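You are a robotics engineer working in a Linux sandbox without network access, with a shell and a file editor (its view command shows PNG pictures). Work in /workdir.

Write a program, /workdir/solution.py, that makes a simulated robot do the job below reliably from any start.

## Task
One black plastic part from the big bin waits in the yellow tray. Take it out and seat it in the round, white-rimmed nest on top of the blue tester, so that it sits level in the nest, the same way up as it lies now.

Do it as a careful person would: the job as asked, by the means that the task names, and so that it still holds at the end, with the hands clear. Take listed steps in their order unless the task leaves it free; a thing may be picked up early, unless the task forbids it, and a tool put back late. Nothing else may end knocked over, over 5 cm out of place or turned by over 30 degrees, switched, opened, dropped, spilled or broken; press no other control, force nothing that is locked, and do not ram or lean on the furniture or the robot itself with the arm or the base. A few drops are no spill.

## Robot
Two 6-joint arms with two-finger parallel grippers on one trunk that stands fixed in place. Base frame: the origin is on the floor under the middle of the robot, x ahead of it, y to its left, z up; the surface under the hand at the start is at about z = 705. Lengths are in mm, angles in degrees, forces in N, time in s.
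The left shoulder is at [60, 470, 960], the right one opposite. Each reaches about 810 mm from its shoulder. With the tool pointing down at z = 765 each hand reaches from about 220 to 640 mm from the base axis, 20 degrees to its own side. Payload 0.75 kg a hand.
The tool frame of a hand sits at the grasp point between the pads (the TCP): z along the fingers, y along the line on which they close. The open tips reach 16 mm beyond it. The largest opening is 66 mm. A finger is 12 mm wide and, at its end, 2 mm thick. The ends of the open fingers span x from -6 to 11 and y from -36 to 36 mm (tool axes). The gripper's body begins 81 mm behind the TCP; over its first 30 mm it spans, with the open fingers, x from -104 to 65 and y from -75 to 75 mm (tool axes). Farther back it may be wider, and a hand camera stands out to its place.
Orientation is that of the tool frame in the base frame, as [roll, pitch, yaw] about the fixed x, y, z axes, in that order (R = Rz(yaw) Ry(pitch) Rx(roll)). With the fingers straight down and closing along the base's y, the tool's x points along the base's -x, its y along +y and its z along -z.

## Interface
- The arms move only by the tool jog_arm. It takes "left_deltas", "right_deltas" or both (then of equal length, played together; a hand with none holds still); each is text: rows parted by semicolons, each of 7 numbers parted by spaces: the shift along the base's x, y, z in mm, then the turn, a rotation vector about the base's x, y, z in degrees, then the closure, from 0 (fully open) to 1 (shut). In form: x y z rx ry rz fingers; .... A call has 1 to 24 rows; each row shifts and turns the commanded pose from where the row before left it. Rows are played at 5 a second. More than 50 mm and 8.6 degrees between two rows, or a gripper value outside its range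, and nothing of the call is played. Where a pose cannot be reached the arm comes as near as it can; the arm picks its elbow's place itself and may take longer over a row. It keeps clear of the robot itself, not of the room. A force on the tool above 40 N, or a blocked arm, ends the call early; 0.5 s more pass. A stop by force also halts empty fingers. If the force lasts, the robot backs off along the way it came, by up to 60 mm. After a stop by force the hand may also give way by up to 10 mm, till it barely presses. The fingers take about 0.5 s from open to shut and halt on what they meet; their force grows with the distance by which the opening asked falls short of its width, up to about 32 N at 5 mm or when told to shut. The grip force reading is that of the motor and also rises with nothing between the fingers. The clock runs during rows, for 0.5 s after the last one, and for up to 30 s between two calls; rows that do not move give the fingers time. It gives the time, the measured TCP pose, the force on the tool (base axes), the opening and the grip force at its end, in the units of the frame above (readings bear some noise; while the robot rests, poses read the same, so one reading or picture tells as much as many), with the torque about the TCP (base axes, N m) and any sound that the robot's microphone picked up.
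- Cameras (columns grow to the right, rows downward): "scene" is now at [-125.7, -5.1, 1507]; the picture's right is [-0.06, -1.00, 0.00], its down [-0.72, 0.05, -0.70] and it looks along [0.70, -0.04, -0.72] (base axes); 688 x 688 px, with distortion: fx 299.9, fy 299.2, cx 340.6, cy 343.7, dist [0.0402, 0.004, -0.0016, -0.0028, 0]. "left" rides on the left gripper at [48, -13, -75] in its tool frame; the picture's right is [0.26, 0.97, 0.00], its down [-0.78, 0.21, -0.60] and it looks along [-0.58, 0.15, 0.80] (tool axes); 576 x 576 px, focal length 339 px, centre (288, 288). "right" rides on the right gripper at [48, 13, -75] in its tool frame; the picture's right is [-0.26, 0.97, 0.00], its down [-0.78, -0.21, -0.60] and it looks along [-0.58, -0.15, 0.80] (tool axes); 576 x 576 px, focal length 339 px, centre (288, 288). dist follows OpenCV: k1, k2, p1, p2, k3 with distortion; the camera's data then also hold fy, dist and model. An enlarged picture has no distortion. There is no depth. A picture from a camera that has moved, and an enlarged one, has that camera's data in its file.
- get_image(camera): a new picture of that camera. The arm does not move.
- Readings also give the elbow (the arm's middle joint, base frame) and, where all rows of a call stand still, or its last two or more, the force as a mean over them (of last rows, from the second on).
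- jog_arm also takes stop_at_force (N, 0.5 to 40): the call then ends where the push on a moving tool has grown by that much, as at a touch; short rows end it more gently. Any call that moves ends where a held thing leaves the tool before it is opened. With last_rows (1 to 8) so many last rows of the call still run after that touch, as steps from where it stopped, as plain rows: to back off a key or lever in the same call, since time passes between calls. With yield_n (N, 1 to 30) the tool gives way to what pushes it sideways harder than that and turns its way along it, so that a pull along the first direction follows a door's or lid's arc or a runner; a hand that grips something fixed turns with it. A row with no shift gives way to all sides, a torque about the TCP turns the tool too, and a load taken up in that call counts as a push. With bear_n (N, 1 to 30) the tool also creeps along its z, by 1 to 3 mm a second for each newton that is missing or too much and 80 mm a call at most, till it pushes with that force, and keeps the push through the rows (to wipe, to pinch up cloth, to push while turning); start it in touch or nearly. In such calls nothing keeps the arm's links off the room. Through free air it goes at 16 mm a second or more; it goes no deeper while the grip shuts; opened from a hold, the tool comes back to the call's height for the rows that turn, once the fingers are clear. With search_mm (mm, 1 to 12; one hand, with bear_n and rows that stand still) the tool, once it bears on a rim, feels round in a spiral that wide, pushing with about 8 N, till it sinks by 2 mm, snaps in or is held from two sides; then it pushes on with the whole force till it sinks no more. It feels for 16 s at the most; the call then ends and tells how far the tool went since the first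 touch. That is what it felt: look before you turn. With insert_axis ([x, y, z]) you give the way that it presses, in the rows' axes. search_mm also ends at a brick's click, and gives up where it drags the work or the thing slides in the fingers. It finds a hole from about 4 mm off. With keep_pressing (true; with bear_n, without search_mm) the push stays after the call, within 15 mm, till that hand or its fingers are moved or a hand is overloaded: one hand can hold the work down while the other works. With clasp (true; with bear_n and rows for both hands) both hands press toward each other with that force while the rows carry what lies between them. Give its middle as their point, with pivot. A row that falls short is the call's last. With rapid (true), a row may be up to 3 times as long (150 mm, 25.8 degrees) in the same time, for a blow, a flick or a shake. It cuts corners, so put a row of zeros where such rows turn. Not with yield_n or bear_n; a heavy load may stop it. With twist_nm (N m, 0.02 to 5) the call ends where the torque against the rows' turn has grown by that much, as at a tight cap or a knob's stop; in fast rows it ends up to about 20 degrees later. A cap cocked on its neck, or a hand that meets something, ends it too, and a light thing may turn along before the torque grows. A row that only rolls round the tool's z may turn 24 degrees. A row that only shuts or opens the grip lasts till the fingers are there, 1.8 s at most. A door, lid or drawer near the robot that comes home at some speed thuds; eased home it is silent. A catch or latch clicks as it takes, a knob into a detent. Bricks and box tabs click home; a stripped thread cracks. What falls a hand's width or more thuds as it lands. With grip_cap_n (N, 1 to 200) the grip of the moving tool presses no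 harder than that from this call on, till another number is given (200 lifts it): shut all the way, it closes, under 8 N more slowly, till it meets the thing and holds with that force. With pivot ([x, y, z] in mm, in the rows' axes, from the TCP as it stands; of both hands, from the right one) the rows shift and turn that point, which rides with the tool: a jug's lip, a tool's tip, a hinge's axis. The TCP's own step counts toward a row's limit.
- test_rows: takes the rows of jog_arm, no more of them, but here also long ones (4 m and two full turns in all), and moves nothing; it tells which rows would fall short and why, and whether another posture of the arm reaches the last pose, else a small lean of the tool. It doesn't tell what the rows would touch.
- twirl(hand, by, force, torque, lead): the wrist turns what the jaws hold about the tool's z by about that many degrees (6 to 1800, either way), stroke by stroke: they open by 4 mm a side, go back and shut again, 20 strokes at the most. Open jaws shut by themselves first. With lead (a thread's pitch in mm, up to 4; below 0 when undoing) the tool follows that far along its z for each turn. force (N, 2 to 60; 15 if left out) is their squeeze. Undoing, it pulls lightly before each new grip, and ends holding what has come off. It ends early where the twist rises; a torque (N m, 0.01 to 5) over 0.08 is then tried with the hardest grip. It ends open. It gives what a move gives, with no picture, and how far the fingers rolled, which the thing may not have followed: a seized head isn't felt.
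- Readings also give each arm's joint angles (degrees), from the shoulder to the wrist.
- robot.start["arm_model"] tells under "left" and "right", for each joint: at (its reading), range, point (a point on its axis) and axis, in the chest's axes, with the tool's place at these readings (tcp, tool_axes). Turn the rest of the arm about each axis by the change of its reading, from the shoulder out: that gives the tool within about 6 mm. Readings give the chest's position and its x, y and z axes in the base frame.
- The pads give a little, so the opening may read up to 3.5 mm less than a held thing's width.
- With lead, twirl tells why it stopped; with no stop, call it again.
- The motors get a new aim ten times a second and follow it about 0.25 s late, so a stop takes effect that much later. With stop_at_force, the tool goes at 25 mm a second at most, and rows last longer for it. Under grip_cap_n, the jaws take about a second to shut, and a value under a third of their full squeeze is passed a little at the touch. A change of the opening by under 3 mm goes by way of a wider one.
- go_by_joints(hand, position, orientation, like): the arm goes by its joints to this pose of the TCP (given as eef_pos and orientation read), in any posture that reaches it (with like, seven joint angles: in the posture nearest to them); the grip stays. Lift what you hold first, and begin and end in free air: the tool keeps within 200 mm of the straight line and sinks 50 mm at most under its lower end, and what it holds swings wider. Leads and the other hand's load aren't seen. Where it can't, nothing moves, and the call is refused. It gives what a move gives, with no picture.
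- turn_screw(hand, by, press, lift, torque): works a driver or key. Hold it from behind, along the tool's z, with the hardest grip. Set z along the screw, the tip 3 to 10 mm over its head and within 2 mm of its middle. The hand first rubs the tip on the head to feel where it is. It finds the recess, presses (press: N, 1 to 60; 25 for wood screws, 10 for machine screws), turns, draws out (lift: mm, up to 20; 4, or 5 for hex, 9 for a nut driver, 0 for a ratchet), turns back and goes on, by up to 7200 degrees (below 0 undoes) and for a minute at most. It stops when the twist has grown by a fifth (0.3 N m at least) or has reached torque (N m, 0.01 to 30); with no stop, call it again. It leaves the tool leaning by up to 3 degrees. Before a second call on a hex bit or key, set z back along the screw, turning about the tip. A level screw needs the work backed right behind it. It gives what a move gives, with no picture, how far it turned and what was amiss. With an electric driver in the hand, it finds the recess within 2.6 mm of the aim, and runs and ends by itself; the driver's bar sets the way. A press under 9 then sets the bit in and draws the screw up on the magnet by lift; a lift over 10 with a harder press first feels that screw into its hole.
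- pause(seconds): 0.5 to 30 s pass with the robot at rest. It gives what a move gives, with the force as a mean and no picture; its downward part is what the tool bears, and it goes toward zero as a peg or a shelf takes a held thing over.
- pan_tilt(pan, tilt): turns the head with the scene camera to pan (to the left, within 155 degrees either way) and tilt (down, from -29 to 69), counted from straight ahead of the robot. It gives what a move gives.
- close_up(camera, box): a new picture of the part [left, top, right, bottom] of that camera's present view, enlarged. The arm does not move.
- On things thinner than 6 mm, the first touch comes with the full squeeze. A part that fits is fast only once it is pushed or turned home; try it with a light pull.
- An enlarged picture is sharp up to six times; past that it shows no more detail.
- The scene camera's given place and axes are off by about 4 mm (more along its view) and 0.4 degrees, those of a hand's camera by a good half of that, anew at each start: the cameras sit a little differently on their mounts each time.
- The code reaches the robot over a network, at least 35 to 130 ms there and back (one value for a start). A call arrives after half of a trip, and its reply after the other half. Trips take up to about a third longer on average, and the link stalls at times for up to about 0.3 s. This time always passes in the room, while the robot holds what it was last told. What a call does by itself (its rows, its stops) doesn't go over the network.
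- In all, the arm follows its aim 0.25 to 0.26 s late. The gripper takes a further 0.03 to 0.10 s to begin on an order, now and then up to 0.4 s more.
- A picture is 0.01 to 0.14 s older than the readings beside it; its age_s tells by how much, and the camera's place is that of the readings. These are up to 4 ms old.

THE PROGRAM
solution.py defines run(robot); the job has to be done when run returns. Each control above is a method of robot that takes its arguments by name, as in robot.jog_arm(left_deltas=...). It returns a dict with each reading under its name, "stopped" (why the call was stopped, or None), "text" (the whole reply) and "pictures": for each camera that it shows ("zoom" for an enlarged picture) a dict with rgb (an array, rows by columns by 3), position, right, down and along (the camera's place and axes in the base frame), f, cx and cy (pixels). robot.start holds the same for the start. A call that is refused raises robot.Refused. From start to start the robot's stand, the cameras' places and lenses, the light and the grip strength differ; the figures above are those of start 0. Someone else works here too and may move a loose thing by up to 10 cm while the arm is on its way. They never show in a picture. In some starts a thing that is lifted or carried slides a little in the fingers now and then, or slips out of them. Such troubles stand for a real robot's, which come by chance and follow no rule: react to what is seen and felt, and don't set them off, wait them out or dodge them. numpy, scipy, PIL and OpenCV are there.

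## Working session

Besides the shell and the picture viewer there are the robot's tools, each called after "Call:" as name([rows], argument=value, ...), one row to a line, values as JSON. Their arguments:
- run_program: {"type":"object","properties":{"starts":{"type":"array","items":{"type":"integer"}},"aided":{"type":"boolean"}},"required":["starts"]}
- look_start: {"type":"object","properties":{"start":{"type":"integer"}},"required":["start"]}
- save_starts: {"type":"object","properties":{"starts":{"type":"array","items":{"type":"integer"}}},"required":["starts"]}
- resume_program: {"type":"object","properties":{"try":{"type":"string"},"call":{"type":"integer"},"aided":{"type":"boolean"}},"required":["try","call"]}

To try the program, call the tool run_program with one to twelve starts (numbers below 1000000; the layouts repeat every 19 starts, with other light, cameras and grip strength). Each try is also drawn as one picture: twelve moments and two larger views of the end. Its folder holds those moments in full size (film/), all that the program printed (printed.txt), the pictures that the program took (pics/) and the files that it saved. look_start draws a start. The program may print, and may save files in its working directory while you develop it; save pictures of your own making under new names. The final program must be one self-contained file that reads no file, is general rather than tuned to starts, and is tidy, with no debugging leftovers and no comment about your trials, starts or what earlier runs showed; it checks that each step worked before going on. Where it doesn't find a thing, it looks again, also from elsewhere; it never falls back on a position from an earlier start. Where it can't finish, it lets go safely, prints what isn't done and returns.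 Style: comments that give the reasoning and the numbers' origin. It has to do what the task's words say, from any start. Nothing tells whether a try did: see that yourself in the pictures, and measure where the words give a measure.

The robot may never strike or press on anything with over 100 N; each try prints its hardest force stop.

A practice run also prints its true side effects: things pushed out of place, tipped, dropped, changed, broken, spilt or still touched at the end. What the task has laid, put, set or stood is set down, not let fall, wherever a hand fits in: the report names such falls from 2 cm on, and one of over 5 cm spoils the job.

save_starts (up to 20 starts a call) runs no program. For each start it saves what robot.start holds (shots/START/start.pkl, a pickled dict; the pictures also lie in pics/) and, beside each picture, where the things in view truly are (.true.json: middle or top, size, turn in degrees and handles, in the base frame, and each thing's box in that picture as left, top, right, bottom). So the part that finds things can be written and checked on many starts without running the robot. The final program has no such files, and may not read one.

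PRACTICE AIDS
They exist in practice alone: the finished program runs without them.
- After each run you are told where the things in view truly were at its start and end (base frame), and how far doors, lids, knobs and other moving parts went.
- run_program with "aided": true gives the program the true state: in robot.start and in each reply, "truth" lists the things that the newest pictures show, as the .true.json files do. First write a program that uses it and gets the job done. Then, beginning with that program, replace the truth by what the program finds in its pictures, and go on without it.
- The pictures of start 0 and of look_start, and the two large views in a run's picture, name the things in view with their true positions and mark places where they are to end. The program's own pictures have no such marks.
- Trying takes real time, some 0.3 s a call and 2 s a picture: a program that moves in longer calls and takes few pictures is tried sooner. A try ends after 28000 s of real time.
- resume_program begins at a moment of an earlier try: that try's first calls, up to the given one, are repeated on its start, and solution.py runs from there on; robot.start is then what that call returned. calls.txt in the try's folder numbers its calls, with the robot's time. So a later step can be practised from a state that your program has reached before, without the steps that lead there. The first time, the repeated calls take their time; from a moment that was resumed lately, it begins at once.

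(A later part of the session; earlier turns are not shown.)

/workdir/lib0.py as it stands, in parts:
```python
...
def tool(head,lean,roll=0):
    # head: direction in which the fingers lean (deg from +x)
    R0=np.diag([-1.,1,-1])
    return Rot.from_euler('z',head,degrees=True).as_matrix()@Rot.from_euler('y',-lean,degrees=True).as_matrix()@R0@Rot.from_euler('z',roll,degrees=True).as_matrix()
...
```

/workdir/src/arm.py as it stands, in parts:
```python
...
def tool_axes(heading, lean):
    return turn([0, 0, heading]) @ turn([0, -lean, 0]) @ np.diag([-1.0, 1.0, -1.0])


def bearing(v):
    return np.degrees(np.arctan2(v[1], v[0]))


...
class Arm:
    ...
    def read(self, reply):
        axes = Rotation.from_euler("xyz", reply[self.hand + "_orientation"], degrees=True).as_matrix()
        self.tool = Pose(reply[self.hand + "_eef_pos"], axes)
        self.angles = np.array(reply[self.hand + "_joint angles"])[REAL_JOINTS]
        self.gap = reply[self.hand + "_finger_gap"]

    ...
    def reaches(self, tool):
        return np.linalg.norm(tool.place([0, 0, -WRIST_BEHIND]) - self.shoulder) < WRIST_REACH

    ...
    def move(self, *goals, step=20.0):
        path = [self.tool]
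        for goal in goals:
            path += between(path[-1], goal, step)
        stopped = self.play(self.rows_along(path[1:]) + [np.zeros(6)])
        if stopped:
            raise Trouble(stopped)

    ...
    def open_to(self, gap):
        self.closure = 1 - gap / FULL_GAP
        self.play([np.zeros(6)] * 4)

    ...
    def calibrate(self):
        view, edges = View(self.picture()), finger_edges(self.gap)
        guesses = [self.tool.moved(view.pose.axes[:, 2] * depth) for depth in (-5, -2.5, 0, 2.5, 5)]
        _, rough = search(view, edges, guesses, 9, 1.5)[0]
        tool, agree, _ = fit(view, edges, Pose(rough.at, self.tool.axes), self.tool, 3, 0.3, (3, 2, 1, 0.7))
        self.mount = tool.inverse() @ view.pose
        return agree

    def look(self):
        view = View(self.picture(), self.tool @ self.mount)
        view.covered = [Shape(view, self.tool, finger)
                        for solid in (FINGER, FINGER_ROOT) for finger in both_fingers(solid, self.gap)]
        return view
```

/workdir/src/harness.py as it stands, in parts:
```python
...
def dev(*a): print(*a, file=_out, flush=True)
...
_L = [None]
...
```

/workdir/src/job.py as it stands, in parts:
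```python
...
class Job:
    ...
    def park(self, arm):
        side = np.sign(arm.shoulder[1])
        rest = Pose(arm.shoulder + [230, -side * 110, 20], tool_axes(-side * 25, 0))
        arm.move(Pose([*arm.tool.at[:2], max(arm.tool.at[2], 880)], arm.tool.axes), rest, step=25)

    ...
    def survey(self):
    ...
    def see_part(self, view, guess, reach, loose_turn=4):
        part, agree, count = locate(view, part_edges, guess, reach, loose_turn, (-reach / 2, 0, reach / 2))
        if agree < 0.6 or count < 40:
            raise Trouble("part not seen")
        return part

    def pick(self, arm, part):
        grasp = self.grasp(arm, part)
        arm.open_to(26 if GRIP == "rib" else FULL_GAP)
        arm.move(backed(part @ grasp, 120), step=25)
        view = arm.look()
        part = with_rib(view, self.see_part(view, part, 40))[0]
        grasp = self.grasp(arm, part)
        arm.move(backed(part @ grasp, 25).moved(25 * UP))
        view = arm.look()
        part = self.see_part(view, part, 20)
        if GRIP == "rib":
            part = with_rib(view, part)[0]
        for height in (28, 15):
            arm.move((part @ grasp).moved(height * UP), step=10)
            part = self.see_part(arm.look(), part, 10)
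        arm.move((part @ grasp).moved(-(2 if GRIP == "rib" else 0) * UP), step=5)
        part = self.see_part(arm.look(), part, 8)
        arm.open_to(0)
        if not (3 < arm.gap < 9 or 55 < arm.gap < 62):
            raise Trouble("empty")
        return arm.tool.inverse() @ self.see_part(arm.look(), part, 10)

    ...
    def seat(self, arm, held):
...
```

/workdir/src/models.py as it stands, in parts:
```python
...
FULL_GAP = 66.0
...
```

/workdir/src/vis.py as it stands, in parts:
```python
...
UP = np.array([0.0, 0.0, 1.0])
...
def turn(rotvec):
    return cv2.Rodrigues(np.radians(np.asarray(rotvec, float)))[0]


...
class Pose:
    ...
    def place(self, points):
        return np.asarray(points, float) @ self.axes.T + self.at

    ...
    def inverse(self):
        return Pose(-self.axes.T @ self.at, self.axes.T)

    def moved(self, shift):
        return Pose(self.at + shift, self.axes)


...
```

```bash
cd /workdir; cat > src/exp1.py <<'EOF'


def _seat(self, arm, held):
    def show(tag):
        t = _L[0].T['part']
        rel = (arm.tool.inverse() @ self.see_part(arm.look(), arm.tool @ self.held, 8, 6)) if arm.gap > 1 else self.held
        self.held = rel
        dev('CARRY', tag, 't', _L[0].log[-2][3].get('time_s'), 'gap', arm.gap, rel.place([0, 0, 31]), np.degrees(rel.axes[:2, 2]), t['centre'], t['tilt'])
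    self.held = held
    arm.move(arm.tool.moved(55 * UP), step=12); show('lift')
    a = arm.tool
    b = Pose(a.at + [20, 200, 0], turn([0, 0, 45]) @ a.axes)
    way = [Pose(a.at + (b.at - a.at) * s, turn([0, 0, 45 * s]) @ a.axes) for s in (0, .33, .66, 1)]
    for k, i in enumerate([1, 2, 3, 2, 1, 0] * 3):
        arm.move(way[i], step=15); show(str(k))
    arm.move(a.moved(-52 * UP), step=8)
    arm.open_to(FULL_GAP)
Job.seat = _seat
EOF
cat src/vis.py src/models.py src/arm.py src/job.py src/exp1.py src/harness.py > solution.py
```

```text
(no output)
```

Call:
run_program(starts=[1,8,9,12], aided=true)

```text
start 1: the program ran to its end; ended at 66 s after 61 calls; force stops 0; side effects: none; picture: runs/011_start1/film.png
truly, at the start (base frame, mm): black plastic part middle [290.0, -40.0, 729.0], turned -90.0 degrees; tester nest top [435.0, 155.0, 748.0], turned -90.0 degrees; tester air valve middle [438.0, 320.0, 758.0], turned to 0.0 degrees (shut 0.0, open 90.0); yellow test button middle [435.0, 235.0, 752.0], slid to -0.0 (shut 0.0, open 4.0); green tray middle [490.0, 485.0, 722.0], turned -90.0 degrees; yellow tray middle [290.0, -40.0, 722.0], turned -90.0 degrees; parts scale middle [488.0, -320.0, 714.0], turned -90.0 degrees; parts scale tare button middle [402.0, -375.0, 724.0], slid to -0.0 (shut 0.0, open 2.0); yellow patch lead middle [783.0, 253.0, 709.0]
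truly, at the end (base frame, mm): black plastic part middle [290.0, -40.0, 729.0], turned -90.0 degrees; tester nest top [435.0, 155.0, 748.0], turned -90.0 degrees; tester air valve middle [438.0, 320.0, 758.0], turned to 0.0 degrees (shut 0.0, open 90.0); parts scale tare button middle [402.0, -375.0, 724.0], slid to -0.0 (shut 0.0, open 2.0); yellow test button middle [435.0, 235.0, 752.0], slid to -0.0 (shut 0.0, open 4.0); black plastic part middle [452.0, -498.0, 729.0], turned -70.0 degrees; parts scale middle [488.0, -320.0, 714.0], turned -90.0 degrees; green tray middle [490.0, 485.0, 722.0], turned -90.0 degrees; black plastic part middle [526.0, -500.0, 729.0], turned 30.0 degrees; black plastic part middle [450.0, -590.0, 729.0], turned -20.0 degrees; blue tray middle [490.0, -545.0, 722.0], turned -90.0 degrees; cracked plastic part middle [525.0, -588.0, 729.0], turned -20.0 degrees; yellow tray middle [290.0, -40.0, 722.0], turned -90.0 degrees
truly, parts that move: tester air valve turns from 0 (shut) to 90 (open) degrees: 0 at the start, 0 to 0 on the way, 0 at the end; yellow test button slides from 0 (shut) to 4 (open) mm: -0 at the start, -0 to -0 on the way, -0 at the end; parts scale tare button slides from 0 (shut) to 2 (open) mm: -0 at the start, -0 to -0 on the way, -0 at the end

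start 8: the program ran to its end; ended at 54 s after 48 calls; force stops 0; side effects: none; picture: runs/011_start8/film.png
truly, at the start (base frame, mm): black plastic part middle [340.0, -140.0, 729.0], turned -90.0 degrees; tester nest top [485.0, 55.0, 748.0], turned -90.0 degrees; yellow test button middle [485.0, 135.0, 752.0], slid to -0.0 (shut 0.0, open 4.0); tester air valve middle [488.0, 220.0, 758.0], turned to 0.0 degrees (shut 0.0, open 90.0); yellow tray middle [340.0, -140.0, 722.0], turned -90.0 degrees; parts scale tare button middle [452.0, -475.0, 724.0], slid to -0.0 (shut 0.0, open 2.0); parts scale middle [538.0, -420.0, 714.0], turned -90.0 degrees; green tray middle [540.0, 385.0, 722.0], turned -90.0 degrees
truly, at the end (base frame, mm): black plastic part middle [345.0, -181.0, 737.0], turned -98.0 degrees; tester nest top [485.0, 55.0, 748.0], turned -90.0 degrees; parts scale tare button middle [452.0, -475.0, 724.0], slid to -0.0 (shut 0.0, open 2.0); tester air valve middle [488.0, 220.0, 758.0], turned to 0.0 degrees (shut 0.0, open 90.0); yellow tray middle [340.0, -140.0, 722.0], turned -90.0 degrees; parts scale middle [538.0, -420.0, 714.0], turned -90.0 degrees; green tray middle [540.0, 385.0, 722.0], turned -90.0 degrees; yellow test button middle [485.0, 135.0, 752.0], slid to -0.0 (shut 0.0, open 4.0); black plastic part middle [502.0, -598.0, 729.0], turned -70.0 degrees; black plastic part middle [576.0, -600.0, 729.0], turned 30.0 degrees
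truly, parts that move: yellow test button slides from 0 (shut) to 4 (open) mm: -0 at the start, -0 to -0 on the way, -0 at the end; tester air valve turns from 0 (shut) to 90 (open) degrees: 0 at the start, 0 to 0 on the way, 0 at the end; parts scale tare button slides from 0 (shut) to 2 (open) mm: -0 at the start, -0 to -0 on the way, -0 at the end
trouble: stopped in row 3 (left hand): the held thing left the tool;

start 9: the program ran to its end; ended at 50 s after 43 calls; force stops 0; side effects: part on the floor; picture: runs/011_start9/film.png
truly, at the start (base frame, mm): black plastic part middle [290.0, -40.0, 729.0], turned -90.0 degrees; tester nest top [435.0, 155.0, 748.0], turned -90.0 degrees; yellow tray middle [290.0, -40.0, 722.0], turned -90.0 degrees; tester air valve middle [438.0, 320.0, 758.0], turned to 0.0 degrees (shut 0.0, open 90.0); yellow test button middle [435.0, 235.0, 752.0], slid to -0.0 (shut 0.0, open 4.0); green tray middle [490.0, 485.0, 722.0], turned -90.0 degrees; parts scale middle [488.0, -320.0, 714.0], turned -90.0 degrees
truly, at the end (base frame, mm): black plastic part middle [-267.0, 166.0, 20.0], turned -117.0 degrees; tester nest top [435.0, 155.0, 748.0], turned -90.0 degrees; tester air valve middle [438.0, 320.0, 758.0], turned to 0.0 degrees (shut 0.0, open 90.0); parts scale tare button middle [402.0, -375.0, 724.0], slid to -0.0 (shut 0.0, open 2.0); yellow test button middle [435.0, 235.0, 752.0], slid to -0.0 (shut 0.0, open 4.0); black plastic part middle [452.0, -498.0, 729.0], turned -70.0 degrees; parts scale middle [488.0, -320.0, 714.0], turned -90.0 degrees; green tray middle [490.0, 485.0, 722.0], turned -90.0 degrees; black plastic part middle [526.0, -500.0, 729.0], turned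 30.0 degrees; black plastic part middle [450.0, -590.0, 729.0], turned -20.0 degrees; blue tray middle [490.0, -545.0, 722.0], turned -90.0 degrees; cracked plastic part middle [525.0, -588.0, 729.0], turned -20.0 degrees; yellow tray middle [288.0, -41.0, 722.0], turned -90.0 degrees
truly, parts that move: tester air valve turns from 0 (shut) to 90 (open) degrees: 0 at the start, 0 to 0 on the way, 0 at the end; yellow test button slides from 0 (shut) to 4 (open) mm: -0 at the start, -0 to -0 on the way, -0 at the end; parts scale tare button slides from 0 (shut) to 2 (open) mm: -0 at the start, -0 to -0 on the way, -0 at the end
trouble: stopped in row 5 (left hand): the held thing left the tool;

start 12: the program ran to its end; ended at 68 s after 61 calls; force stops 0; side effects: none; picture: runs/011_start12/film.png
truly, at the start (base frame, mm): black plastic part middle [290.0, -40.0, 729.0], turned -90.0 degrees; tester nest top [435.0, 155.0, 748.0], turned -90.0 degrees; tester air valve middle [438.0, 320.0, 758.0], turned to 0.0 degrees (shut 0.0, open 90.0); yellow tray middle [290.0, -40.0, 722.0], turned -90.0 degrees; yellow test button middle [435.0, 235.0, 752.0], slid to -0.0 (shut 0.0, open 4.0); green tray middle [490.0, 485.0, 722.0], turned -90.0 degrees; parts scale middle [488.0, -320.0, 714.0], turned -90.0 degrees; parts scale tare button middle [402.0, -375.0, 724.0], slid to -0.0 (shut 0.0, open 2.0)
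truly, at the end (base frame, mm): black plastic part middle [289.0, -38.0, 729.0], turned -90.0 degrees; tester nest top [435.0, 155.0, 748.0], turned -90.0 degrees; tester air valve middle [438.0, 320.0, 758.0], turned to 0.0 degrees (shut 0.0, open 90.0); parts scale tare button middle [402.0, -375.0, 724.0], slid to -0.0 (shut 0.0, open 2.0); yellow test button middle [435.0, 235.0, 752.0], slid to -0.0 (shut 0.0, open 4.0); black plastic part middle [452.0, -498.0, 729.0], turned -70.0 degrees; parts scale middle [488.0, -320.0, 714.0], turned -90.0 degrees; green tray middle [490.0, 485.0, 722.0], turned -90.0 degrees; black plastic part middle [526.0, -500.0, 729.0], turned 30.0 degrees; black plastic part middle [450.0, -590.0, 729.0], turned -20.0 degrees; blue tray middle [490.0, -545.0, 722.0], turned -90.0 degrees; cracked plastic part middle [525.0, -588.0, 729.0], turned -20.0 degrees; yellow tray middle [290.0, -40.0, 722.0], turned -90.0 degrees
truly, parts that move: tester air valve turns from 0 (shut) to 90 (open) degrees: 0 at the start, 0 to 0 on the way, 0 at the end; yellow test button slides from 0 (shut) to 4 (open) mm: -0 at the start, -0 to -0 on the way, -0 at the end; parts scale tare button slides from 0 (shut) to 2 (open) mm: -0 at the start, -0 to -0 on the way, -0 at the end
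```

```bash
cd /workdir; for d in runs/011_*; do echo $d; grep -h -E 'CARRY|STOP|PRINT' $d/dev.txt | cut -c1-100; done
```

```text
runs/011_start1
CARRY lift t 21.3 gap 5.4 [ 9.2 -0.1 16.9] [-17.9  -0.4] [290.0, -38.0, 779.0] 1
CARRY 0 t 23.4 gap 5.4 [ 9.3 -0.1 17. ] [-17.7  -0. ] [296.0, 27.0, 781.0] 1
CARRY 1 t 25.3 gap 5.4 [ 9.3 -0.1 17.1] [-17.6   0.2] [301.0, 95.0, 777.0] 1
CARRY 2 t 27.2 gap 5.4 [ 9.4 -0.1 17.2] [-17.5   0.2] [306.0, 163.0, 779.0] 1
CARRY 3 t 29.0 gap 5.4 [ 9.4 -0.  17. ] [-17.6   0.3] [300.0, 95.0, 774.0] 2
CARRY 4 t 30.9 gap 5.4 [ 9.4 -0.1 16.9] [-17.7  -0.1] [297.0, 27.0, 780.0] 1
CARRY 5 t 32.8 gap 5.4 [ 9.3 -0.2 17. ] [-18.   -0.7] [291.0, -40.0, 781.0] 1
CARRY 6 t 34.6 gap 5.4 [ 9.3 -0.1 17. ] [-17.7  -0.1] [296.0, 27.0, 778.0] 1
CARRY 7 t 36.5 gap 5.4 [ 9.4 -0.1 17. ] [-17.6  -0. ] [301.0, 94.0, 779.0] 1
CARRY 8 t 38.4 gap 5.4 [ 9.4 -0.1 17.3] [-17.5  -0. ] [307.0, 164.0, 779.0] 2
CARRY 9 t 40.2 gap 5.4 [ 9.4 -0.1 17. ] [-17.6   0. ] [300.0, 96.0, 774.0] 2
CARRY 10 t 42.1 gap 5.4 [ 9.4  0.  16.8] [-17.7   0.1] [297.0, 27.0, 779.0] 1
CARRY 11 t 44.0 gap 5.4 [ 9.3 -0.2 17. ] [-18.1  -0.8] [291.0, -40.0, 782.0] 0
CARRY 12 t 45.9 gap 5.4 [ 9.4 -0.1 17. ] [-17.7  -0.2] [296.0, 27.0, 779.0] 1
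CARRY 13 t 47.7 gap 5.4 [ 9.4 -0.1 17.2] [-17.6   0. ] [300.0, 96.0, 778.0] 2
CARRY 14 t 49.6 gap 5.4 [ 9.4 -0.1 17.3] [-17.5  -0.1] [308.0, 162.0, 778.0] 1
CARRY 15 t 51.5 gap 5.4 [ 9.5 -0.  17.1] [-17.6   0. ] [299.0, 96.0, 773.0] 2
CARRY 16 t 53.3 gap 5.4 [ 9.4 -0.  17. ] [-17.7  -0.1] [297.0, 27.0, 781.0] 1
CARRY 17 t 55.2 gap 5.4 [ 9.4 -0.1 17. ] [-17.8  -0.5] [290.0, -40.0, 781.0] 0
runs/011_start12
CARRY lift t 21.8 gap 5.5 [ 7.2 -0.2 17.4] [-17.9  -0.8] [289.0, -39.0, 781.0] 1
CARRY 0 t 23.8 gap 5.5 [ 7.3 -0.1 17.4] [-17.4  -0.1] [297.0, 26.0, 780.0] 1
CARRY 1 t 25.8 gap 5.5 [ 7.3 -0.1 17.7] [-17.2   0.2] [298.0, 94.0, 780.0] 1
CARRY 2 t 27.8 gap 5.5 [ 7.3 -0.1 17.9] [-17.2   0. ] [309.0, 161.0, 783.0] 2
CARRY 3 t 29.8 gap 5.5 [ 7.4 -0.1 17.6] [-17.3   0.2] [300.0, 94.0, 776.0] 1
CARRY 4 t 31.8 gap 5.5 [ 7.4 -0.1 17.4] [-17.2   0. ] [296.0, 25.0, 782.0] 1
CARRY 5 t 33.7 gap 5.5 [ 7.2 -0.3 17.4] [-18.   -0.9] [291.0, -41.0, 784.0] 1
CARRY 6 t 35.7 gap 5.5 [ 7.4 -0.1 17.4] [-17.3  -0. ] [297.0, 26.0, 783.0] 1
CARRY 7 t 37.7 gap 5.5 [ 7.4 -0.1 17.7] [-17.3   0.1] [299.0, 95.0, 778.0] 1
CARRY 8 t 39.6 gap 5.5 [ 7.4 -0.1 17.9] [-17.2  -0. ] [307.0, 162.0, 781.0] 1
CARRY 9 t 41.6 gap 5.5 [ 7.4 -0.1 17.7] [-17.3   0.1] [301.0, 95.0, 777.0] 2
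CARRY 10 t 43.6 gap 5.5 [ 7.4 -0.1 17.5] [-17.4  -0.1] [295.0, 26.0, 781.0] 1
CARRY 11 t 45.6 gap 5.5 [ 7.3 -0.2 17.4] [-17.6  -0.6] [289.0, -41.0, 785.0] 1
CARRY 12 t 47.5 gap 5.5 [ 7.4 -0.1 17.4] [-17.4  -0.1] [296.0, 25.0, 781.0] 1
CARRY 13 t 49.5 gap 5.5 [ 7.4 -0.1 17.6] [-17.3  -0. ] [302.0, 95.0, 780.0] 1
CARRY 14 t 51.5 gap 5.5 [ 7.4 -0.1 17.9] [-17.2  -0.1] [307.0, 160.0, 779.0] 2
CARRY 15 t 53.5 gap 5.5 [ 7.4 -0.1 17.7] [-17.3  -0. ] [301.0, 94.0, 779.0] 2
CARRY 16 t 55.5 gap 5.5 [ 7.5 -0.1 17.4] [-17.3  -0.2] [297.0, 25.0, 781.0] 1
CARRY 17 t 57.4 gap 5.5 [ 7.4 -0.2 17.4] [-17.7  -0.7] [288.0, -40.0, 783.0] 1
runs/011_start8
CARRY lift t 21.6 gap 5.6 [ 7.1 -0.1 18.5] [-27.   -0.2] [341.0, -141.0, 777.0] 0
CARRY 0 t 23.4 gap 5.6 [ 7.1 -0.1 18.5] [-26.9  -0.2] [346.0, -76.0, 776.0] 1
CARRY 1 t 25.3 gap 4.8 [ 9.1 -0.  21.8] [-26.9   0. ] [354.0, -6.0, 770.0] 1
CARRY 2 t 27.2 gap 4.8 [ 9.1 -0.1 22.4] [-26.7   0.1] [367.0, 62.0, 771.0] 1
CARRY 3 t 29.0 gap 4.8 [ 9.2 -0.  21.8] [-26.9   0. ] [353.0, -6.0, 771.0] 2
CARRY 4 t 30.9 gap 4.8 [ 9.2 -0.1 21.8] [-26.9  -0.3] [351.0, -73.0, 773.0] 1
CARRY 5 t 32.7 gap 4.8 [ 9.2 -0.1 21.9] [-27.   -0.3] [345.0, -139.0, 774.0] 1
CARRY 6 t 34.6 gap 4.8 [10.6 -0.1 24.3] [-26.8  -0.2] [347.0, -76.0, 767.0] 1
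CARRY 7 t 36.4 gap 4.8 [10.6 -0.  24.4] [-26.7   0. ] [354.0, -8.0, 767.0] 0
CARRY 8 t 38.3 gap 4.8 [10.6 -0.1 25. ] [-26.5   0. ] [367.0, 61.0, 769.0] 1
CARRY 9 t 40.1 gap 4.8 [10.7 -0.  24.4] [-26.7  -0. ] [354.0, -3.0, 766.0] 1
CARRY 10 t 42.0 gap 4.8 [10.7 -0.1 24.4] [-26.8  -0.2] [351.0, -74.0, 772.0] 1
CARRY 11 t 43.9 gap 4.8 [10.7 -0.1 24.4] [-26.8  -0.3] [343.0, -141.0, 770.0] 1
      STOP 45 stopped in row 3 (left hand): the held thing left the tool; the commanded pose is now 
PRINT trouble: stopped in row 3 (left hand): the held thing left the tool; 
runs/011_start9
CARRY lift t 22.5 gap 5.5 [ 8.1 -0.2 17.1] [-17.7  -0.4] [291.0, -39.0, 777.0] 1
CARRY 0 t 24.4 gap 5.5 [ 8.2 -0.1 17.1] [-17.4  -0.1] [295.0, 28.0, 779.0] 1
CARRY 1 t 26.4 gap 5.5 [ 8.2 -0.1 17.3] [-17.3   0.1] [303.0, 94.0, 776.0] 1
CARRY 2 t 28.3 gap 5.5 [ 8.2 -0.2 17.6] [-17.2   0.1] [308.0, 161.0, 777.0] 2
CARRY 3 t 30.3 gap 5.5 [ 8.2 -0.1 17.2] [-17.3   0. ] [304.0, 95.0, 776.0] 1
CARRY 4 t 32.2 gap 4.7 [10.6 -0.1 23.7] [-17.8  -0.2] [297.0, 26.0, 773.0] 2
CARRY 5 t 34.3 gap 4.7 [10.4 -0.2 23.8] [-18.4  -0.7] [291.0, -41.0, 770.0] 1
CARRY 6 t 36.3 gap 4.7 [10.4 -0.2 23.8] [-18.5  -0.5] [297.0, 31.0, 769.0] 2
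CARRY 7 t 38.2 gap 4.7 [10.6 -0.1 24. ] [-17.8   0.2] [302.0, 93.0, 770.0] 2
CARRY 8 t 40.2 gap 4.7 [10.6 -0.1 24.2] [-17.7   0.1] [309.0, 163.0, 770.0] 2
CARRY 9 t 42.1 gap 4.7 [10.7 -0.1 24. ] [-17.8   0.1] [302.0, 95.0, 768.0] 2
      STOP 41 stopped in row 5 (left hand): the held thing left the tool; the commanded pose is now 
PRINT trouble: stopped in row 5 (left hand): the held thing left the tool; 
```

```bash
cd /workdir; cat > src/exp1.py <<'EOF'

GRIP = "flange"
DEPTH = [8]
def _grasp(self, arm, part):
    for lean in range(18, 46, 2):
        axes = tool_axes(bearing(part.at - arm.shoulder) - bearing(part.axes[:, 0]), lean)
        grasp = Pose([0, 0, 27.5] - axes @ [3, 0, 16 - DEPTH[0]], axes)
        if arm.reaches(part @ grasp): return grasp
Job.grasp = _grasp
def _seat(self, arm, held):
    def show(tag):
        t = _L[0].T['part']
        rel = (arm.tool.inverse() @ self.see_part(arm.look(), arm.tool @ self.held, 8, 6)) if arm.gap > 1 else self.held
        self.held = rel
        dev('CARRY', tag, 'gap', arm.gap, rel.place([0, 0, 28]), np.degrees(rel.axes[:2, 2]), t['tilt'])
    self.held = held; show('grip')
    p0 = (arm.tool @ held).at
    arm.move(arm.tool.moved(60 * UP), step=12); show('lift')
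    a = arm.tool
    way = [Pose(a.at + np.array([20, 200, 0]) * s, turn([0, 0, 25 * s]) @ a.axes) for s in (0, .5, 1)]
    for k, i in enumerate([1, 2, 1, 0]):
        arm.move(way[i], step=20); show(str(k))
    P = arm.tool @ self.held
    arm.move(Pose(p0, turn(np.degrees(np.cross(P.axes[:, 2], UP))) @ P.axes) @ self.held.inverse(), step=8)
    arm.open_to(FULL_GAP)
    arm.move(arm.tool.moved(60 * UP), step=12)
Job.seat = _seat
def _do(self):
    self.park(self.right); self.park(self.left); self.left.calibrate()
    for depth, cap in ((12, 200), (20, 200), (20, 10)):
        DEPTH[0] = depth; dev('CARRY ====', depth, cap)
        self.robot.jog_arm(left_deltas='0 0 0 0 0 0 0.02', grip_cap_n=cap)
        self.seat(self.left, self.pick(self.left, self.survey()))
        self.park(self.left)
Job.do = _do
EOF
sed -i 's/for height in (28, 15):/for height in ((28, 15) if GRIP == "rib" else (45, 32)):/' src/job.py
cat src/vis.py src/models.py src/arm.py src/job.py src/exp1.py src/harness.py > solution.py
```

```text
(no output)
```

Call:
run_program(starts=[1,12,9], aided=true)

```text
start 1: the program ran to its end; ended at 115 s after 96 calls; force stops 0; side effects: none; picture: runs/012_start1/film.png
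truly, at the start (base frame, mm): black plastic part middle [290.0, -40.0, 729.0], turned -90.0 degrees; tester nest top [435.0, 155.0, 748.0], turned -90.0 degrees; tester air valve middle [438.0, 320.0, 758.0], turned to 0.0 degrees (shut 0.0, open 90.0); yellow test button middle [435.0, 235.0, 752.0], slid to -0.0 (shut 0.0, open 4.0); green tray middle [490.0, 485.0, 722.0], turned -90.0 degrees; yellow tray middle [290.0, -40.0, 722.0], turned -90.0 degrees; parts scale middle [488.0, -320.0, 714.0], turned -90.0 degrees; parts scale tare button middle [402.0, -375.0, 724.0], slid to -0.0 (shut 0.0, open 2.0); yellow patch lead middle [783.0, 253.0, 709.0]
truly, at the end (base frame, mm): black plastic part middle [293.0, -40.0, 729.0], turned -91.0 degrees; tester nest top [435.0, 155.0, 748.0], turned -90.0 degrees; tester air valve middle [438.0, 320.0, 758.0], turned to 0.0 degrees (shut 0.0, open 90.0); parts scale tare button middle [402.0, -375.0, 724.0], slid to -0.0 (shut 0.0, open 2.0); yellow test button middle [435.0, 235.0, 752.0], slid to -0.0 (shut 0.0, open 4.0); black plastic part middle [452.0, -498.0, 729.0], turned -70.0 degrees; parts scale middle [488.0, -320.0, 714.0], turned -90.0 degrees; green tray middle [490.0, 485.0, 722.0], turned -90.0 degrees; black plastic part middle [526.0, -500.0, 729.0], turned 30.0 degrees; black plastic part middle [450.0, -590.0, 729.0], turned -20.0 degrees; blue tray middle [490.0, -545.0, 722.0], turned -90.0 degrees; cracked plastic part middle [525.0, -588.0, 729.0], turned -20.0 degrees; yellow tray middle [290.0, -40.0, 722.0], turned -90.0 degrees
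truly, parts that move: tester air valve turns from 0 (shut) to 90 (open) degrees: 0 at the start, 0 to 0 on the way, 0 at the end; yellow test button slides from 0 (shut) to 4 (open) mm: -0 at the start, -0 to -0 on the way, -0 at the end; parts scale tare button slides from 0 (shut) to 2 (open) mm: -0 at the start, -0 to -0 on the way, -0 at the end

start 12: the program ran to its end; ended at 121 s after 96 calls; force stops 0; side effects: none; picture: runs/012_start12/film.png
truly, at the start (base frame, mm): black plastic part middle [290.0, -40.0, 729.0], turned -90.0 degrees; tester nest top [435.0, 155.0, 748.0], turned -90.0 degrees; tester air valve middle [438.0, 320.0, 758.0], turned to 0.0 degrees (shut 0.0, open 90.0); yellow tray middle [290.0, -40.0, 722.0], turned -90.0 degrees; yellow test button middle [435.0, 235.0, 752.0], slid to -0.0 (shut 0.0, open 4.0); green tray middle [490.0, 485.0, 722.0], turned -90.0 degrees; parts scale middle [488.0, -320.0, 714.0], turned -90.0 degrees; parts scale tare button middle [402.0, -375.0, 724.0], slid to -0.0 (shut 0.0, open 2.0)
truly, at the end (base frame, mm): black plastic part middle [296.0, -40.0, 729.0], turned -89.0 degrees; tester nest top [435.0, 155.0, 748.0], turned -90.0 degrees; tester air valve middle [438.0, 320.0, 758.0], turned to 0.0 degrees (shut 0.0, open 90.0); parts scale tare button middle [402.0, -375.0, 724.0], slid to -0.0 (shut 0.0, open 2.0); yellow test button middle [435.0, 235.0, 752.0], slid to -0.0 (shut 0.0, open 4.0); black plastic part middle [452.0, -498.0, 729.0], turned -70.0 degrees; parts scale middle [488.0, -320.0, 714.0], turned -90.0 degrees; green tray middle [490.0, 485.0, 722.0], turned -90.0 degrees; black plastic part middle [526.0, -500.0, 729.0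], turned 30.0 degrees; black plastic part middle [450.0, -590.0, 729.0], turned -20.0 degrees; blue tray middle [490.0, -545.0, 722.0], turned -90.0 degrees; cracked plastic part middle [525.0, -588.0, 729.0], turned -20.0 degrees; yellow tray middle [290.0, -40.0, 722.0], turned -90.0 degrees
truly, parts that move: tester air valve turns from 0 (shut) to 90 (open) degrees: 0 at the start, 0 to 0 on the way, 0 at the end; yellow test button slides from 0 (shut) to 4 (open) mm: -0 at the start, -0 to -0 on the way, -0 at the end; parts scale tare button slides from 0 (shut) to 2 (open) mm: -0 at the start, -0 to -0 on the way, -0 at the end

start 9: the program ran to its end; ended at 118 s after 96 calls; force stops 0; side effects: none; picture: runs/012_start9/film.png
truly, at the start (base frame, mm): black plastic part middle [290.0, -40.0, 729.0], turned -90.0 degrees; tester nest top [435.0, 155.0, 748.0], turned -90.0 degrees; yellow tray middle [290.0, -40.0, 722.0], turned -90.0 degrees; tester air valve middle [438.0, 320.0, 758.0], turned to 0.0 degrees (shut 0.0, open 90.0); yellow test button middle [435.0, 235.0, 752.0], slid to -0.0 (shut 0.0, open 4.0); green tray middle [490.0, 485.0, 722.0], turned -90.0 degrees; parts scale middle [488.0, -320.0, 714.0], turned -90.0 degrees
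truly, at the end (base frame, mm): black plastic part middle [293.0, -48.0, 729.0], turned -92.0 degrees; tester nest top [435.0, 155.0, 748.0], turned -90.0 degrees; tester air valve middle [438.0, 320.0, 758.0], turned to 0.0 degrees (shut 0.0, open 90.0); parts scale tare button middle [402.0, -375.0, 724.0], slid to -0.0 (shut 0.0, open 2.0); yellow test button middle [435.0, 235.0, 752.0], slid to -0.0 (shut 0.0, open 4.0); black plastic part middle [452.0, -498.0, 729.0], turned -70.0 degrees; parts scale middle [488.0, -320.0, 714.0], turned -90.0 degrees; green tray middle [490.0, 485.0, 722.0], turned -90.0 degrees; black plastic part middle [526.0, -500.0, 729.0], turned 30.0 degrees; black plastic part middle [450.0, -590.0, 729.0], turned -20.0 degrees; blue tray middle [490.0, -545.0, 722.0], turned -90.0 degrees; cracked plastic part middle [525.0, -588.0, 729.0], turned -20.0 degrees; yellow tray middle [290.0, -40.0, 722.0], turned -90.0 degrees
truly, parts that move: tester air valve turns from 0 (shut) to 90 (open) degrees: 0 at the start, 0 to 0 on the way, 0 at the end; yellow test button slides from 0 (shut) to 4 (open) mm: -0 at the start, -0 to -0 on the way, -0 at the end; parts scale tare button slides from 0 (shut) to 2 (open) mm: -0 at the start, -0 to -0 on the way, -0 at the end
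```

```bash
cd /workdir; for d in runs/012_*; do echo $d; grep -h -E 'CARRY|STOP|PRINT|Trouble' $d/dev.txt | cut -c1-100; done
```

```text
runs/012_start1
CARRY ==== 12 200
CARRY grip gap 59.2 [ 3.8 -0.1  3.4] [-18.4   0.3] 0
CARRY lift gap 59.2 [ 3.9 -0.3  3.6] [-17.8  -0.4] 1
CARRY 0 gap 59.2 [ 4.2 -0.1  3.6] [-17.2   0.4] 1
CARRY 1 gap 59.2 [ 4.1 -0.1  3.9] [-17.    0.5] 1
CARRY 2 gap 59.2 [ 4.2 -0.1  3.7] [-17.1   0.5] 1
CARRY 3 gap 59.2 [ 4.  -0.4  3.6] [-17.9  -0.4] 0
CARRY ==== 20 200
CARRY grip gap 56.3 [ 4.8 -0.1 -5.3] [-18.3  -0.1] 0
CARRY lift gap 56.3 [ 4.9 -0.4 -5.2] [-18.   -0.7] 0
CARRY 0 gap 56.3 [ 5.1 -0.2 -5.1] [-17.2   0.1] 1
CARRY 1 gap 56.3 [ 5.1 -0.2 -5. ] [-17.    0.1] 1
CARRY 2 gap 56.3 [ 5.1 -0.2 -5.1] [-17.1   0.1] 0
CARRY 3 gap 56.3 [ 4.9 -0.4 -5.1] [-17.8  -0.6] 0
CARRY ==== 20 10
CARRY grip gap 56.6 [ 5.  -0.1 -5.4] [-18.5  -0.1] 0
CARRY lift gap 56.6 [ 5.  -0.4 -5.4] [-17.9  -0.8] 0
CARRY 0 gap 56.6 [ 5.3 -0.2 -5.2] [-17.1   0. ] 1
CARRY 1 gap 56.6 [ 5.2 -0.2 -5.1] [-16.9   0.1] 1
CARRY 2 gap 56.6 [ 5.3 -0.2 -5.2] [-17.    0.1] 1
CARRY 3 gap 56.6 [ 5.2 -0.3 -5.2] [-17.3  -0.5] 1
runs/012_start12
CARRY ==== 12 200
CARRY grip gap 58.0 [-0.9 -0.1  1.2] [-17.2  -0.2] 0
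CARRY lift gap 58.0 [-0.8 -0.5  1.3] [-16.8  -0.8] 0
CARRY 0 gap 58.0 [-0.4 -0.2  1.2] [-16.2  -0. ] 0
CARRY 1 gap 58.0 [-0.5 -0.2  1.3] [-16.1  -0.3] 1
CARRY 2 gap 58.0 [-0.4 -0.2  1.2] [-16.2  -0. ] 0
CARRY 3 gap 58.0 [-0.8 -0.5  1.3] [-16.8  -0.9] 1
CARRY ==== 20 200
CARRY grip gap 56.1 [ 2.2 -0.1 -5.6] [-17.3   0.2] 1
CARRY lift gap 56.1 [ 2.3 -0.4 -5.6] [-17.   -0.4] 1
CARRY 0 gap 56.1 [ 2.6 -0.2 -5.6] [-16.3   0.4] 0
CARRY 1 gap 56.1 [ 2.4 -0.4 -5.5] [-16.8  -0.1] 0
CARRY 2 gap 56.1 [ 2.6 -0.2 -5.6] [-16.3   0.3] 1
CARRY 3 gap 56.1 [ 2.4 -0.4 -5.6] [-16.9  -0.4] 1
CARRY ==== 20 10
CARRY grip gap 56.7 [ 2.9 -0.1 -4.9] [-18.    0.1] 1
CARRY lift gap 56.7 [ 3.  -0.4 -4.8] [-17.8  -0.5] 0
CARRY 0 gap 56.7 [ 3.3 -0.2 -4.7] [-17.    0.2] 0
CARRY 1 gap 56.7 [ 3.1 -0.4 -4.7] [-17.5  -0.3] 0
CARRY 2 gap 56.7 [ 3.3 -0.2 -4.7] [-17.    0.2] 0
CARRY 3 gap 56.7 [ 3.1 -0.4 -4.8] [-17.7  -0.6] 1
runs/012_start9
CARRY ==== 12 200
CARRY grip gap 59.3 [ 2.7 -0.3  2. ] [-17.6  -0.1] 1
CARRY lift gap 59.3 [ 2.7 -0.5  2.2] [-17.2  -0.6] 0
CARRY 0 gap 59.3 [ 3.  -0.3  2.2] [-16.6   0.2] 1
CARRY 1 gap 59.3 [ 3.  -0.3  2.2] [-16.5   0.1] 0
CARRY 2 gap 59.3 [ 3.  -0.3  2.2] [-16.6   0.2] 1
CARRY 3 gap 59.3 [ 2.8 -0.5  2.3] [-17.1  -0.6] 1
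CARRY ==== 20 200
CARRY grip gap 56.4 [ 4.4 -0.3 -5.1] [-18.3  -0.1] 0
CARRY lift gap 56.4 [ 4.4 -0.5 -5.1] [-18.1  -0.5] 1
CARRY 0 gap 56.4 [ 4.8 -0.3 -5. ] [-17.3   0.3] 1
CARRY 1 gap 56.4 [ 4.6 -0.4 -4.7] [-17.1   0.4] 1
CARRY 2 gap 56.4 [ 4.8 -0.3 -5. ] [-17.3   0.3] 0
CARRY 3 gap 56.4 [ 4.6 -0.5 -5. ] [-17.7  -0.3] 0
CARRY ==== 20 10
CARRY grip gap 56.4 [ 0.5 -0.4 -7.1] [-17.2  -0.2] 0
CARRY lift gap 56.4 [ 0.6 -0.5 -7.2] [-17.   -0.4] 0
CARRY 0 gap 56.4 [ 0.9 -0.3 -7.2] [-16.7   0.3] 0
CARRY 1 gap 56.4 [ 0.6 -0.6 -6.9] [-16.7   0.2] 1
CARRY 2 gap 56.4 [ 0.9 -0.3 -7.2] [-16.7   0.2] 1
CARRY 3 gap 56.4 [ 0.6 -0.5 -7.1] [-16.9  -0.5] 1
```

```bash
cd /workdir; python3 - <<'EOF'
s=open('src/exp1.py').read()
s=s.replace("((12, 200), (20, 200), (20, 10))","((16, 200), (21, 200))").replace("enumerate([1, 2, 1, 0])","enumerate([1, 2, 1, 0] * 3)")
s=s.replace("""        dev('CARRY', tag, 'gap', arm.gap, rel.place([0, 0, 28]), np.degrees(rel.axes[:2, 2]), t['tilt'])""","""        if tag == 'grip' or np.linalg.norm(rel.place([0, 0, 28]) - self.shown) > 1.0 or tag == '11':
            self.shown = rel.place([0, 0, 28]); dev('CARRY', tag, 'gap', arm.gap, rel.place([0, 0, 28]), np.degrees(rel.axes[:2, 2]), t['tilt'])""")
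open('src/exp1.py','w').write(s)
EOF
cat src/vis.py src/models.py src/arm.py src/job.py src/exp1.py src/harness.py > solution.py
```

```text
(no output)
```

Call:
run_program(starts=[2,3,8,17], aided=true)

```text
start 2: the program ran to its end; ended at 114 s after 98 calls; force stops 0; side effects: none; picture: runs/013_start2/film.png
truly, at the start (base frame, mm): black plastic part middle [340.0, -90.0, 729.0], turned -90.0 degrees; tester nest top [485.0, 105.0, 748.0], turned -90.0 degrees; yellow test button middle [485.0, 185.0, 752.0], slid to -0.0 (shut 0.0, open 4.0); tester air valve middle [488.0, 270.0, 758.0], turned to 0.0 degrees (shut 0.0, open 90.0); yellow tray middle [340.0, -90.0, 722.0], turned -90.0 degrees; green tray middle [540.0, 435.0, 722.0], turned -90.0 degrees; parts scale tare button middle [452.0, -425.0, 724.0], slid to -0.0 (shut 0.0, open 2.0); parts scale middle [538.0, -370.0, 714.0], turned -90.0 degrees
truly, at the end (base frame, mm): black plastic part middle [346.0, -85.0, 729.0], turned -85.0 degrees; tester nest top [485.0, 105.0, 748.0], turned -90.0 degrees; parts scale tare button middle [452.0, -425.0, 724.0], slid to -0.0 (shut 0.0, open 2.0); tester air valve middle [488.0, 270.0, 758.0], turned to 0.0 degrees (shut 0.0, open 90.0); yellow test button middle [485.0, 185.0, 752.0], slid to -0.0 (shut 0.0, open 4.0); parts scale middle [538.0, -370.0, 714.0], turned -90.0 degrees; green tray middle [540.0, 435.0, 722.0], turned -90.0 degrees; black plastic part middle [502.0, -548.0, 729.0], turned -70.0 degrees; yellow tray middle [337.0, -99.0, 722.0], turned -90.0 degrees; black plastic part middle [576.0, -550.0, 729.0], turned 30.0 degrees; black plastic part middle [500.0, -640.0, 729.0], turned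 -20.0 degrees; blue tray middle [540.0, -595.0, 722.0], turned -90.0 degrees
truly, parts that move: yellow test button slides from 0 (shut) to 4 (open) mm: -0 at the start, -0 to -0 on the way, -0 at the end; tester air valve turns from 0 (shut) to 90 (open) degrees: 0 at the start, 0 to 0 on the way, 0 at the end; parts scale tare button slides from 0 (shut) to 2 (open) mm: -0 at the start, -0 to -0 on the way, -0 at the end

start 3: the program ran to its end; ended at 114 s after 98 calls; force stops 0; side effects: none; picture: runs/013_start3/film.png
truly, at the start (base frame, mm): black plastic part middle [390.0, -90.0, 729.0], turned -90.0 degrees; tester nest top [535.0, 105.0, 748.0], turned -90.0 degrees; yellow tray middle [390.0, -90.0, 722.0], turned -90.0 degrees; yellow test button middle [535.0, 185.0, 752.0], slid to -0.0 (shut 0.0, open 4.0); tester air valve middle [538.0, 270.0, 758.0], turned to 0.0 degrees (shut 0.0, open 90.0); green tray middle [590.0, 435.0, 722.0], turned -90.0 degrees; parts scale tare button middle [502.0, -425.0, 724.0], slid to -0.0 (shut 0.0, open 2.0)
truly, at the end (base frame, mm): black plastic part middle [395.0, -91.0, 729.0], turned -91.0 degrees; tester nest top [535.0, 105.0, 748.0], turned -90.0 degrees; parts scale tare button middle [502.0, -425.0, 724.0], slid to -0.0 (shut 0.0, open 2.0); tester air valve middle [538.0, 270.0, 758.0], turned to 0.0 degrees (shut 0.0, open 90.0); yellow test button middle [535.0, 185.0, 752.0], slid to -0.0 (shut 0.0, open 4.0); yellow tray middle [390.0, -90.0, 722.0], turned -90.0 degrees; parts scale middle [588.0, -370.0, 714.0], turned -90.0 degrees; green tray middle [590.0, 435.0, 722.0], turned -90.0 degrees; black plastic part middle [552.0, -548.0, 729.0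], turned -70.0 degrees
truly, parts that move: yellow test button slides from 0 (shut) to 4 (open) mm: -0 at the start, -0 to -0 on the way, -0 at the end; tester air valve turns from 0 (shut) to 90 (open) degrees: 0 at the start, 0 to 0 on the way, 0 at the end; parts scale tare button slides from 0 (shut) to 2 (open) mm: -0 at the start, -0 to -0 on the way, -0 at the end

start 8: the program crashed; ended at 74 s after 65 calls; force stops 0; side effects: none; picture: runs/013_start8/film.png
truly, at the start (base frame, mm): black plastic part middle [340.0, -140.0, 729.0], turned -90.0 degrees; tester nest top [485.0, 55.0, 748.0], turned -90.0 degrees; yellow test button middle [485.0, 135.0, 752.0], slid to -0.0 (shut 0.0, open 4.0); tester air valve middle [488.0, 220.0, 758.0], turned to 0.0 degrees (shut 0.0, open 90.0); yellow tray middle [340.0, -140.0, 722.0], turned -90.0 degrees; parts scale tare button middle [452.0, -475.0, 724.0], slid to -0.0 (shut 0.0, open 2.0); parts scale middle [538.0, -420.0, 714.0], turned -90.0 degrees; green tray middle [540.0, 385.0, 722.0], turned -90.0 degrees
truly, at the end (base frame, mm): black plastic part middle [343.0, -142.0, 729.0], turned -89.0 degrees; tester nest top [485.0, 55.0, 748.0], turned -90.0 degrees; yellow tray middle [340.0, -140.0, 722.0], turned -90.0 degrees; yellow test button middle [485.0, 135.0, 752.0], slid to -0.0 (shut 0.0, open 4.0); parts scale tare button middle [452.0, -475.0, 724.0], slid to -0.0 (shut 0.0, open 2.0); parts scale middle [538.0, -420.0, 714.0], turned -90.0 degrees; tester air valve middle [488.0, 220.0, 758.0], turned to 0.0 degrees (shut 0.0, open 90.0); black plastic part middle [502.0, -598.0, 729.0], turned -70.0 degrees; black plastic part middle [576.0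, -600.0, 729.0], turned 30.0 degrees
truly, parts that move: yellow test button slides from 0 (shut) to 4 (open) mm: -0 at the start, -0 to -0 on the way, -0 at the end; tester air valve turns from 0 (shut) to 90 (open) degrees: 0 at the start, 0 to 0 on the way, 0 at the end; parts scale tare button slides from 0 (shut) to 2 (open) mm: -0 at the start, -0 to -0 on the way, -0 at the end
Traceback (most recent call last):
  File "solution.py", line 741, in run
    try: _run(robot)
         ~~~~^^^^^^^
  File "solution.py", line 642, in run
    Job(robot).do()
    ~~~~~~~~~~~~~^^
  File "solution.py", line 676, in _do
    self.seat(self.left, self.pick(self.left, self.survey()))
                         ~~~~~~~~~^^^^^^^^^^^^^^^^^^^^^^^^^^
  File "solution.py", line 584, in pick
    part = self.see_part(arm.look(), part, 8)
  File "solution.py", line 565, in see_part
    raise Trouble("part not seen")
<run_path>.Trouble: part not seen

start 17: the program ran to its end; ended at 113 s after 97 calls; force stops 0; side effects: none; picture: runs/013_start17/film.png
truly, at the start (base frame, mm): black plastic part middle [340.0, -90.0, 729.0], turned -90.0 degrees; tester nest top [485.0, 105.0, 748.0], turned -90.0 degrees; yellow test button middle [485.0, 185.0, 752.0], slid to -0.0 (shut 0.0, open 4.0); tester air valve middle [488.0, 270.0, 758.0], turned to 0.0 degrees (shut 0.0, open 90.0); yellow tray middle [340.0, -90.0, 722.0], turned -90.0 degrees; green tray middle [540.0, 435.0, 722.0], turned -90.0 degrees; parts scale tare button middle [452.0, -425.0, 724.0], slid to -0.0 (shut 0.0, open 2.0); parts scale middle [538.0, -370.0, 714.0], turned -90.0 degrees
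truly, at the end (base frame, mm): black plastic part middle [342.0, -90.0, 729.0], turned -89.0 degrees; tester nest top [485.0, 105.0, 748.0], turned -90.0 degrees; tester air valve middle [488.0, 270.0, 758.0], turned to 0.0 degrees (shut 0.0, open 90.0); parts scale tare button middle [452.0, -425.0, 724.0], slid to -0.0 (shut 0.0, open 2.0); yellow test button middle [485.0, 185.0, 752.0], slid to -0.0 (shut 0.0, open 4.0); parts scale middle [538.0, -370.0, 714.0], turned -90.0 degrees; green tray middle [540.0, 435.0, 722.0], turned -90.0 degrees; black plastic part middle [502.0, -548.0, 729.0], turned -70.0 degrees; yellow tray middle [340.0, -90.0, 722.0], turned -90.0 degrees; black plastic part middle [576.0, -550.0, 729.0], turned 30.0 degrees; black plastic part middle [500.0, -640.0, 729.0], turned -20.0 degrees; blue tray middle [540.0, -595.0, 722.0], turned -90.0 degrees
truly, parts that move: yellow test button slides from 0 (shut) to 4 (open) mm: -0 at the start, -0 to -0 on the way, -0 at the end; tester air valve turns from 0 (shut) to 90 (open) degrees: 0 at the start, 0 to 0 on the way, 0 at the end; parts scale tare button slides from 0 (shut) to 2 (open) mm: -0 at the start, -0 to -0 on the way, -0 at the end
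```

```bash
cd /workdir; for d in runs/013_*; do echo $d; grep -h -E 'CARRY|STOP|PRINT|Trouble' $d/dev.txt | cut -c1-100; done
```

```text
runs/013_start17
CARRY ==== 16 200
CARRY grip gap 57.5 [ 2.6 -0.1 -0.1] [-18.4  -0.8] 1
CARRY 11 gap 57.5 [ 2.9 -0.3  0.1] [-17.5  -1.3] 1
CARRY ==== 21 200
CARRY grip gap 56.6 [ 1.2 -0.2 -4.7] [-17.6  -0. ] 0
CARRY 11 gap 56.4 [ 1.7 -0.3 -4.6] [-17.   -0.5] 1
runs/013_start2
CARRY ==== 16 200
CARRY grip gap 57.0 [4.8 1.2 0.6] [-18.7  -0.3] 0
CARRY 11 gap 57.0 [5.  1.1 0.9] [-17.8  -0.7] 0
CARRY ==== 21 200
CARRY grip gap 55.6 [ 1.5  1.1 -6.1] [-17.4   0.3] 0
CARRY 0 gap 54.8 [ 3.8  1.1 -8.7] [-16.1   2.2] 2
CARRY 1 gap 53.6 [  3.2   0.6 -13.6] [-13.8   4. ] 5
CARRY 2 gap 52.0 [  3.4   0.8 -16.9] [-13.9   8.6] 10
CARRY 4 gap 50.8 [  2.7   0.5 -19.6] [-14.8   6.3] 10
CARRY 11 gap 49.2 [  0.7  -0.2 -26.7] [-16.5   7. ] 10
runs/013_start3
CARRY ==== 16 200
CARRY grip gap 57.0 [-1.  -0.1 -2.3] [-20.8  -0.2] 0
CARRY 11 gap 57.2 [-0.8 -0.2 -2.2] [-20.2  -0.5] 1
CARRY ==== 21 200
CARRY grip gap 55.9 [ 2.4 -0.1 -7.7] [-22.9   0.2] 0
CARRY 6 gap 55.4 [ 2.6 -0.2 -9.8] [-23.8   1. ] 2
CARRY 8 gap 54.8 [  2.4  -0.2 -12.8] [-21.3   3.1] 3
CARRY 9 gap 54.1 [  2.   -0.4 -15.3] [-19.2   4.5] 6
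CARRY 10 gap 53.7 [  1.9  -0.3 -17.4] [-17.7   5.1] 7
CARRY 11 gap 53.7 [  1.5  -0.2 -17.7] [-19.    5.1] 6
runs/013_start8
CARRY ==== 16 200
CARRY grip gap 57.2 [ 0.   0.1 -2. ] [-26.9  -0.2] 0
CARRY 2 gap 57.2 [ 0.6 -0.2 -2.8] [-27.7   0.2] 1
CARRY 11 gap 57.2 [ 0.5 -0.  -2.5] [-27.2  -0.3] 0
CARRY ==== 21 200
    raise Trouble("part not seen")
<run_path>.Trouble: part not seen
```

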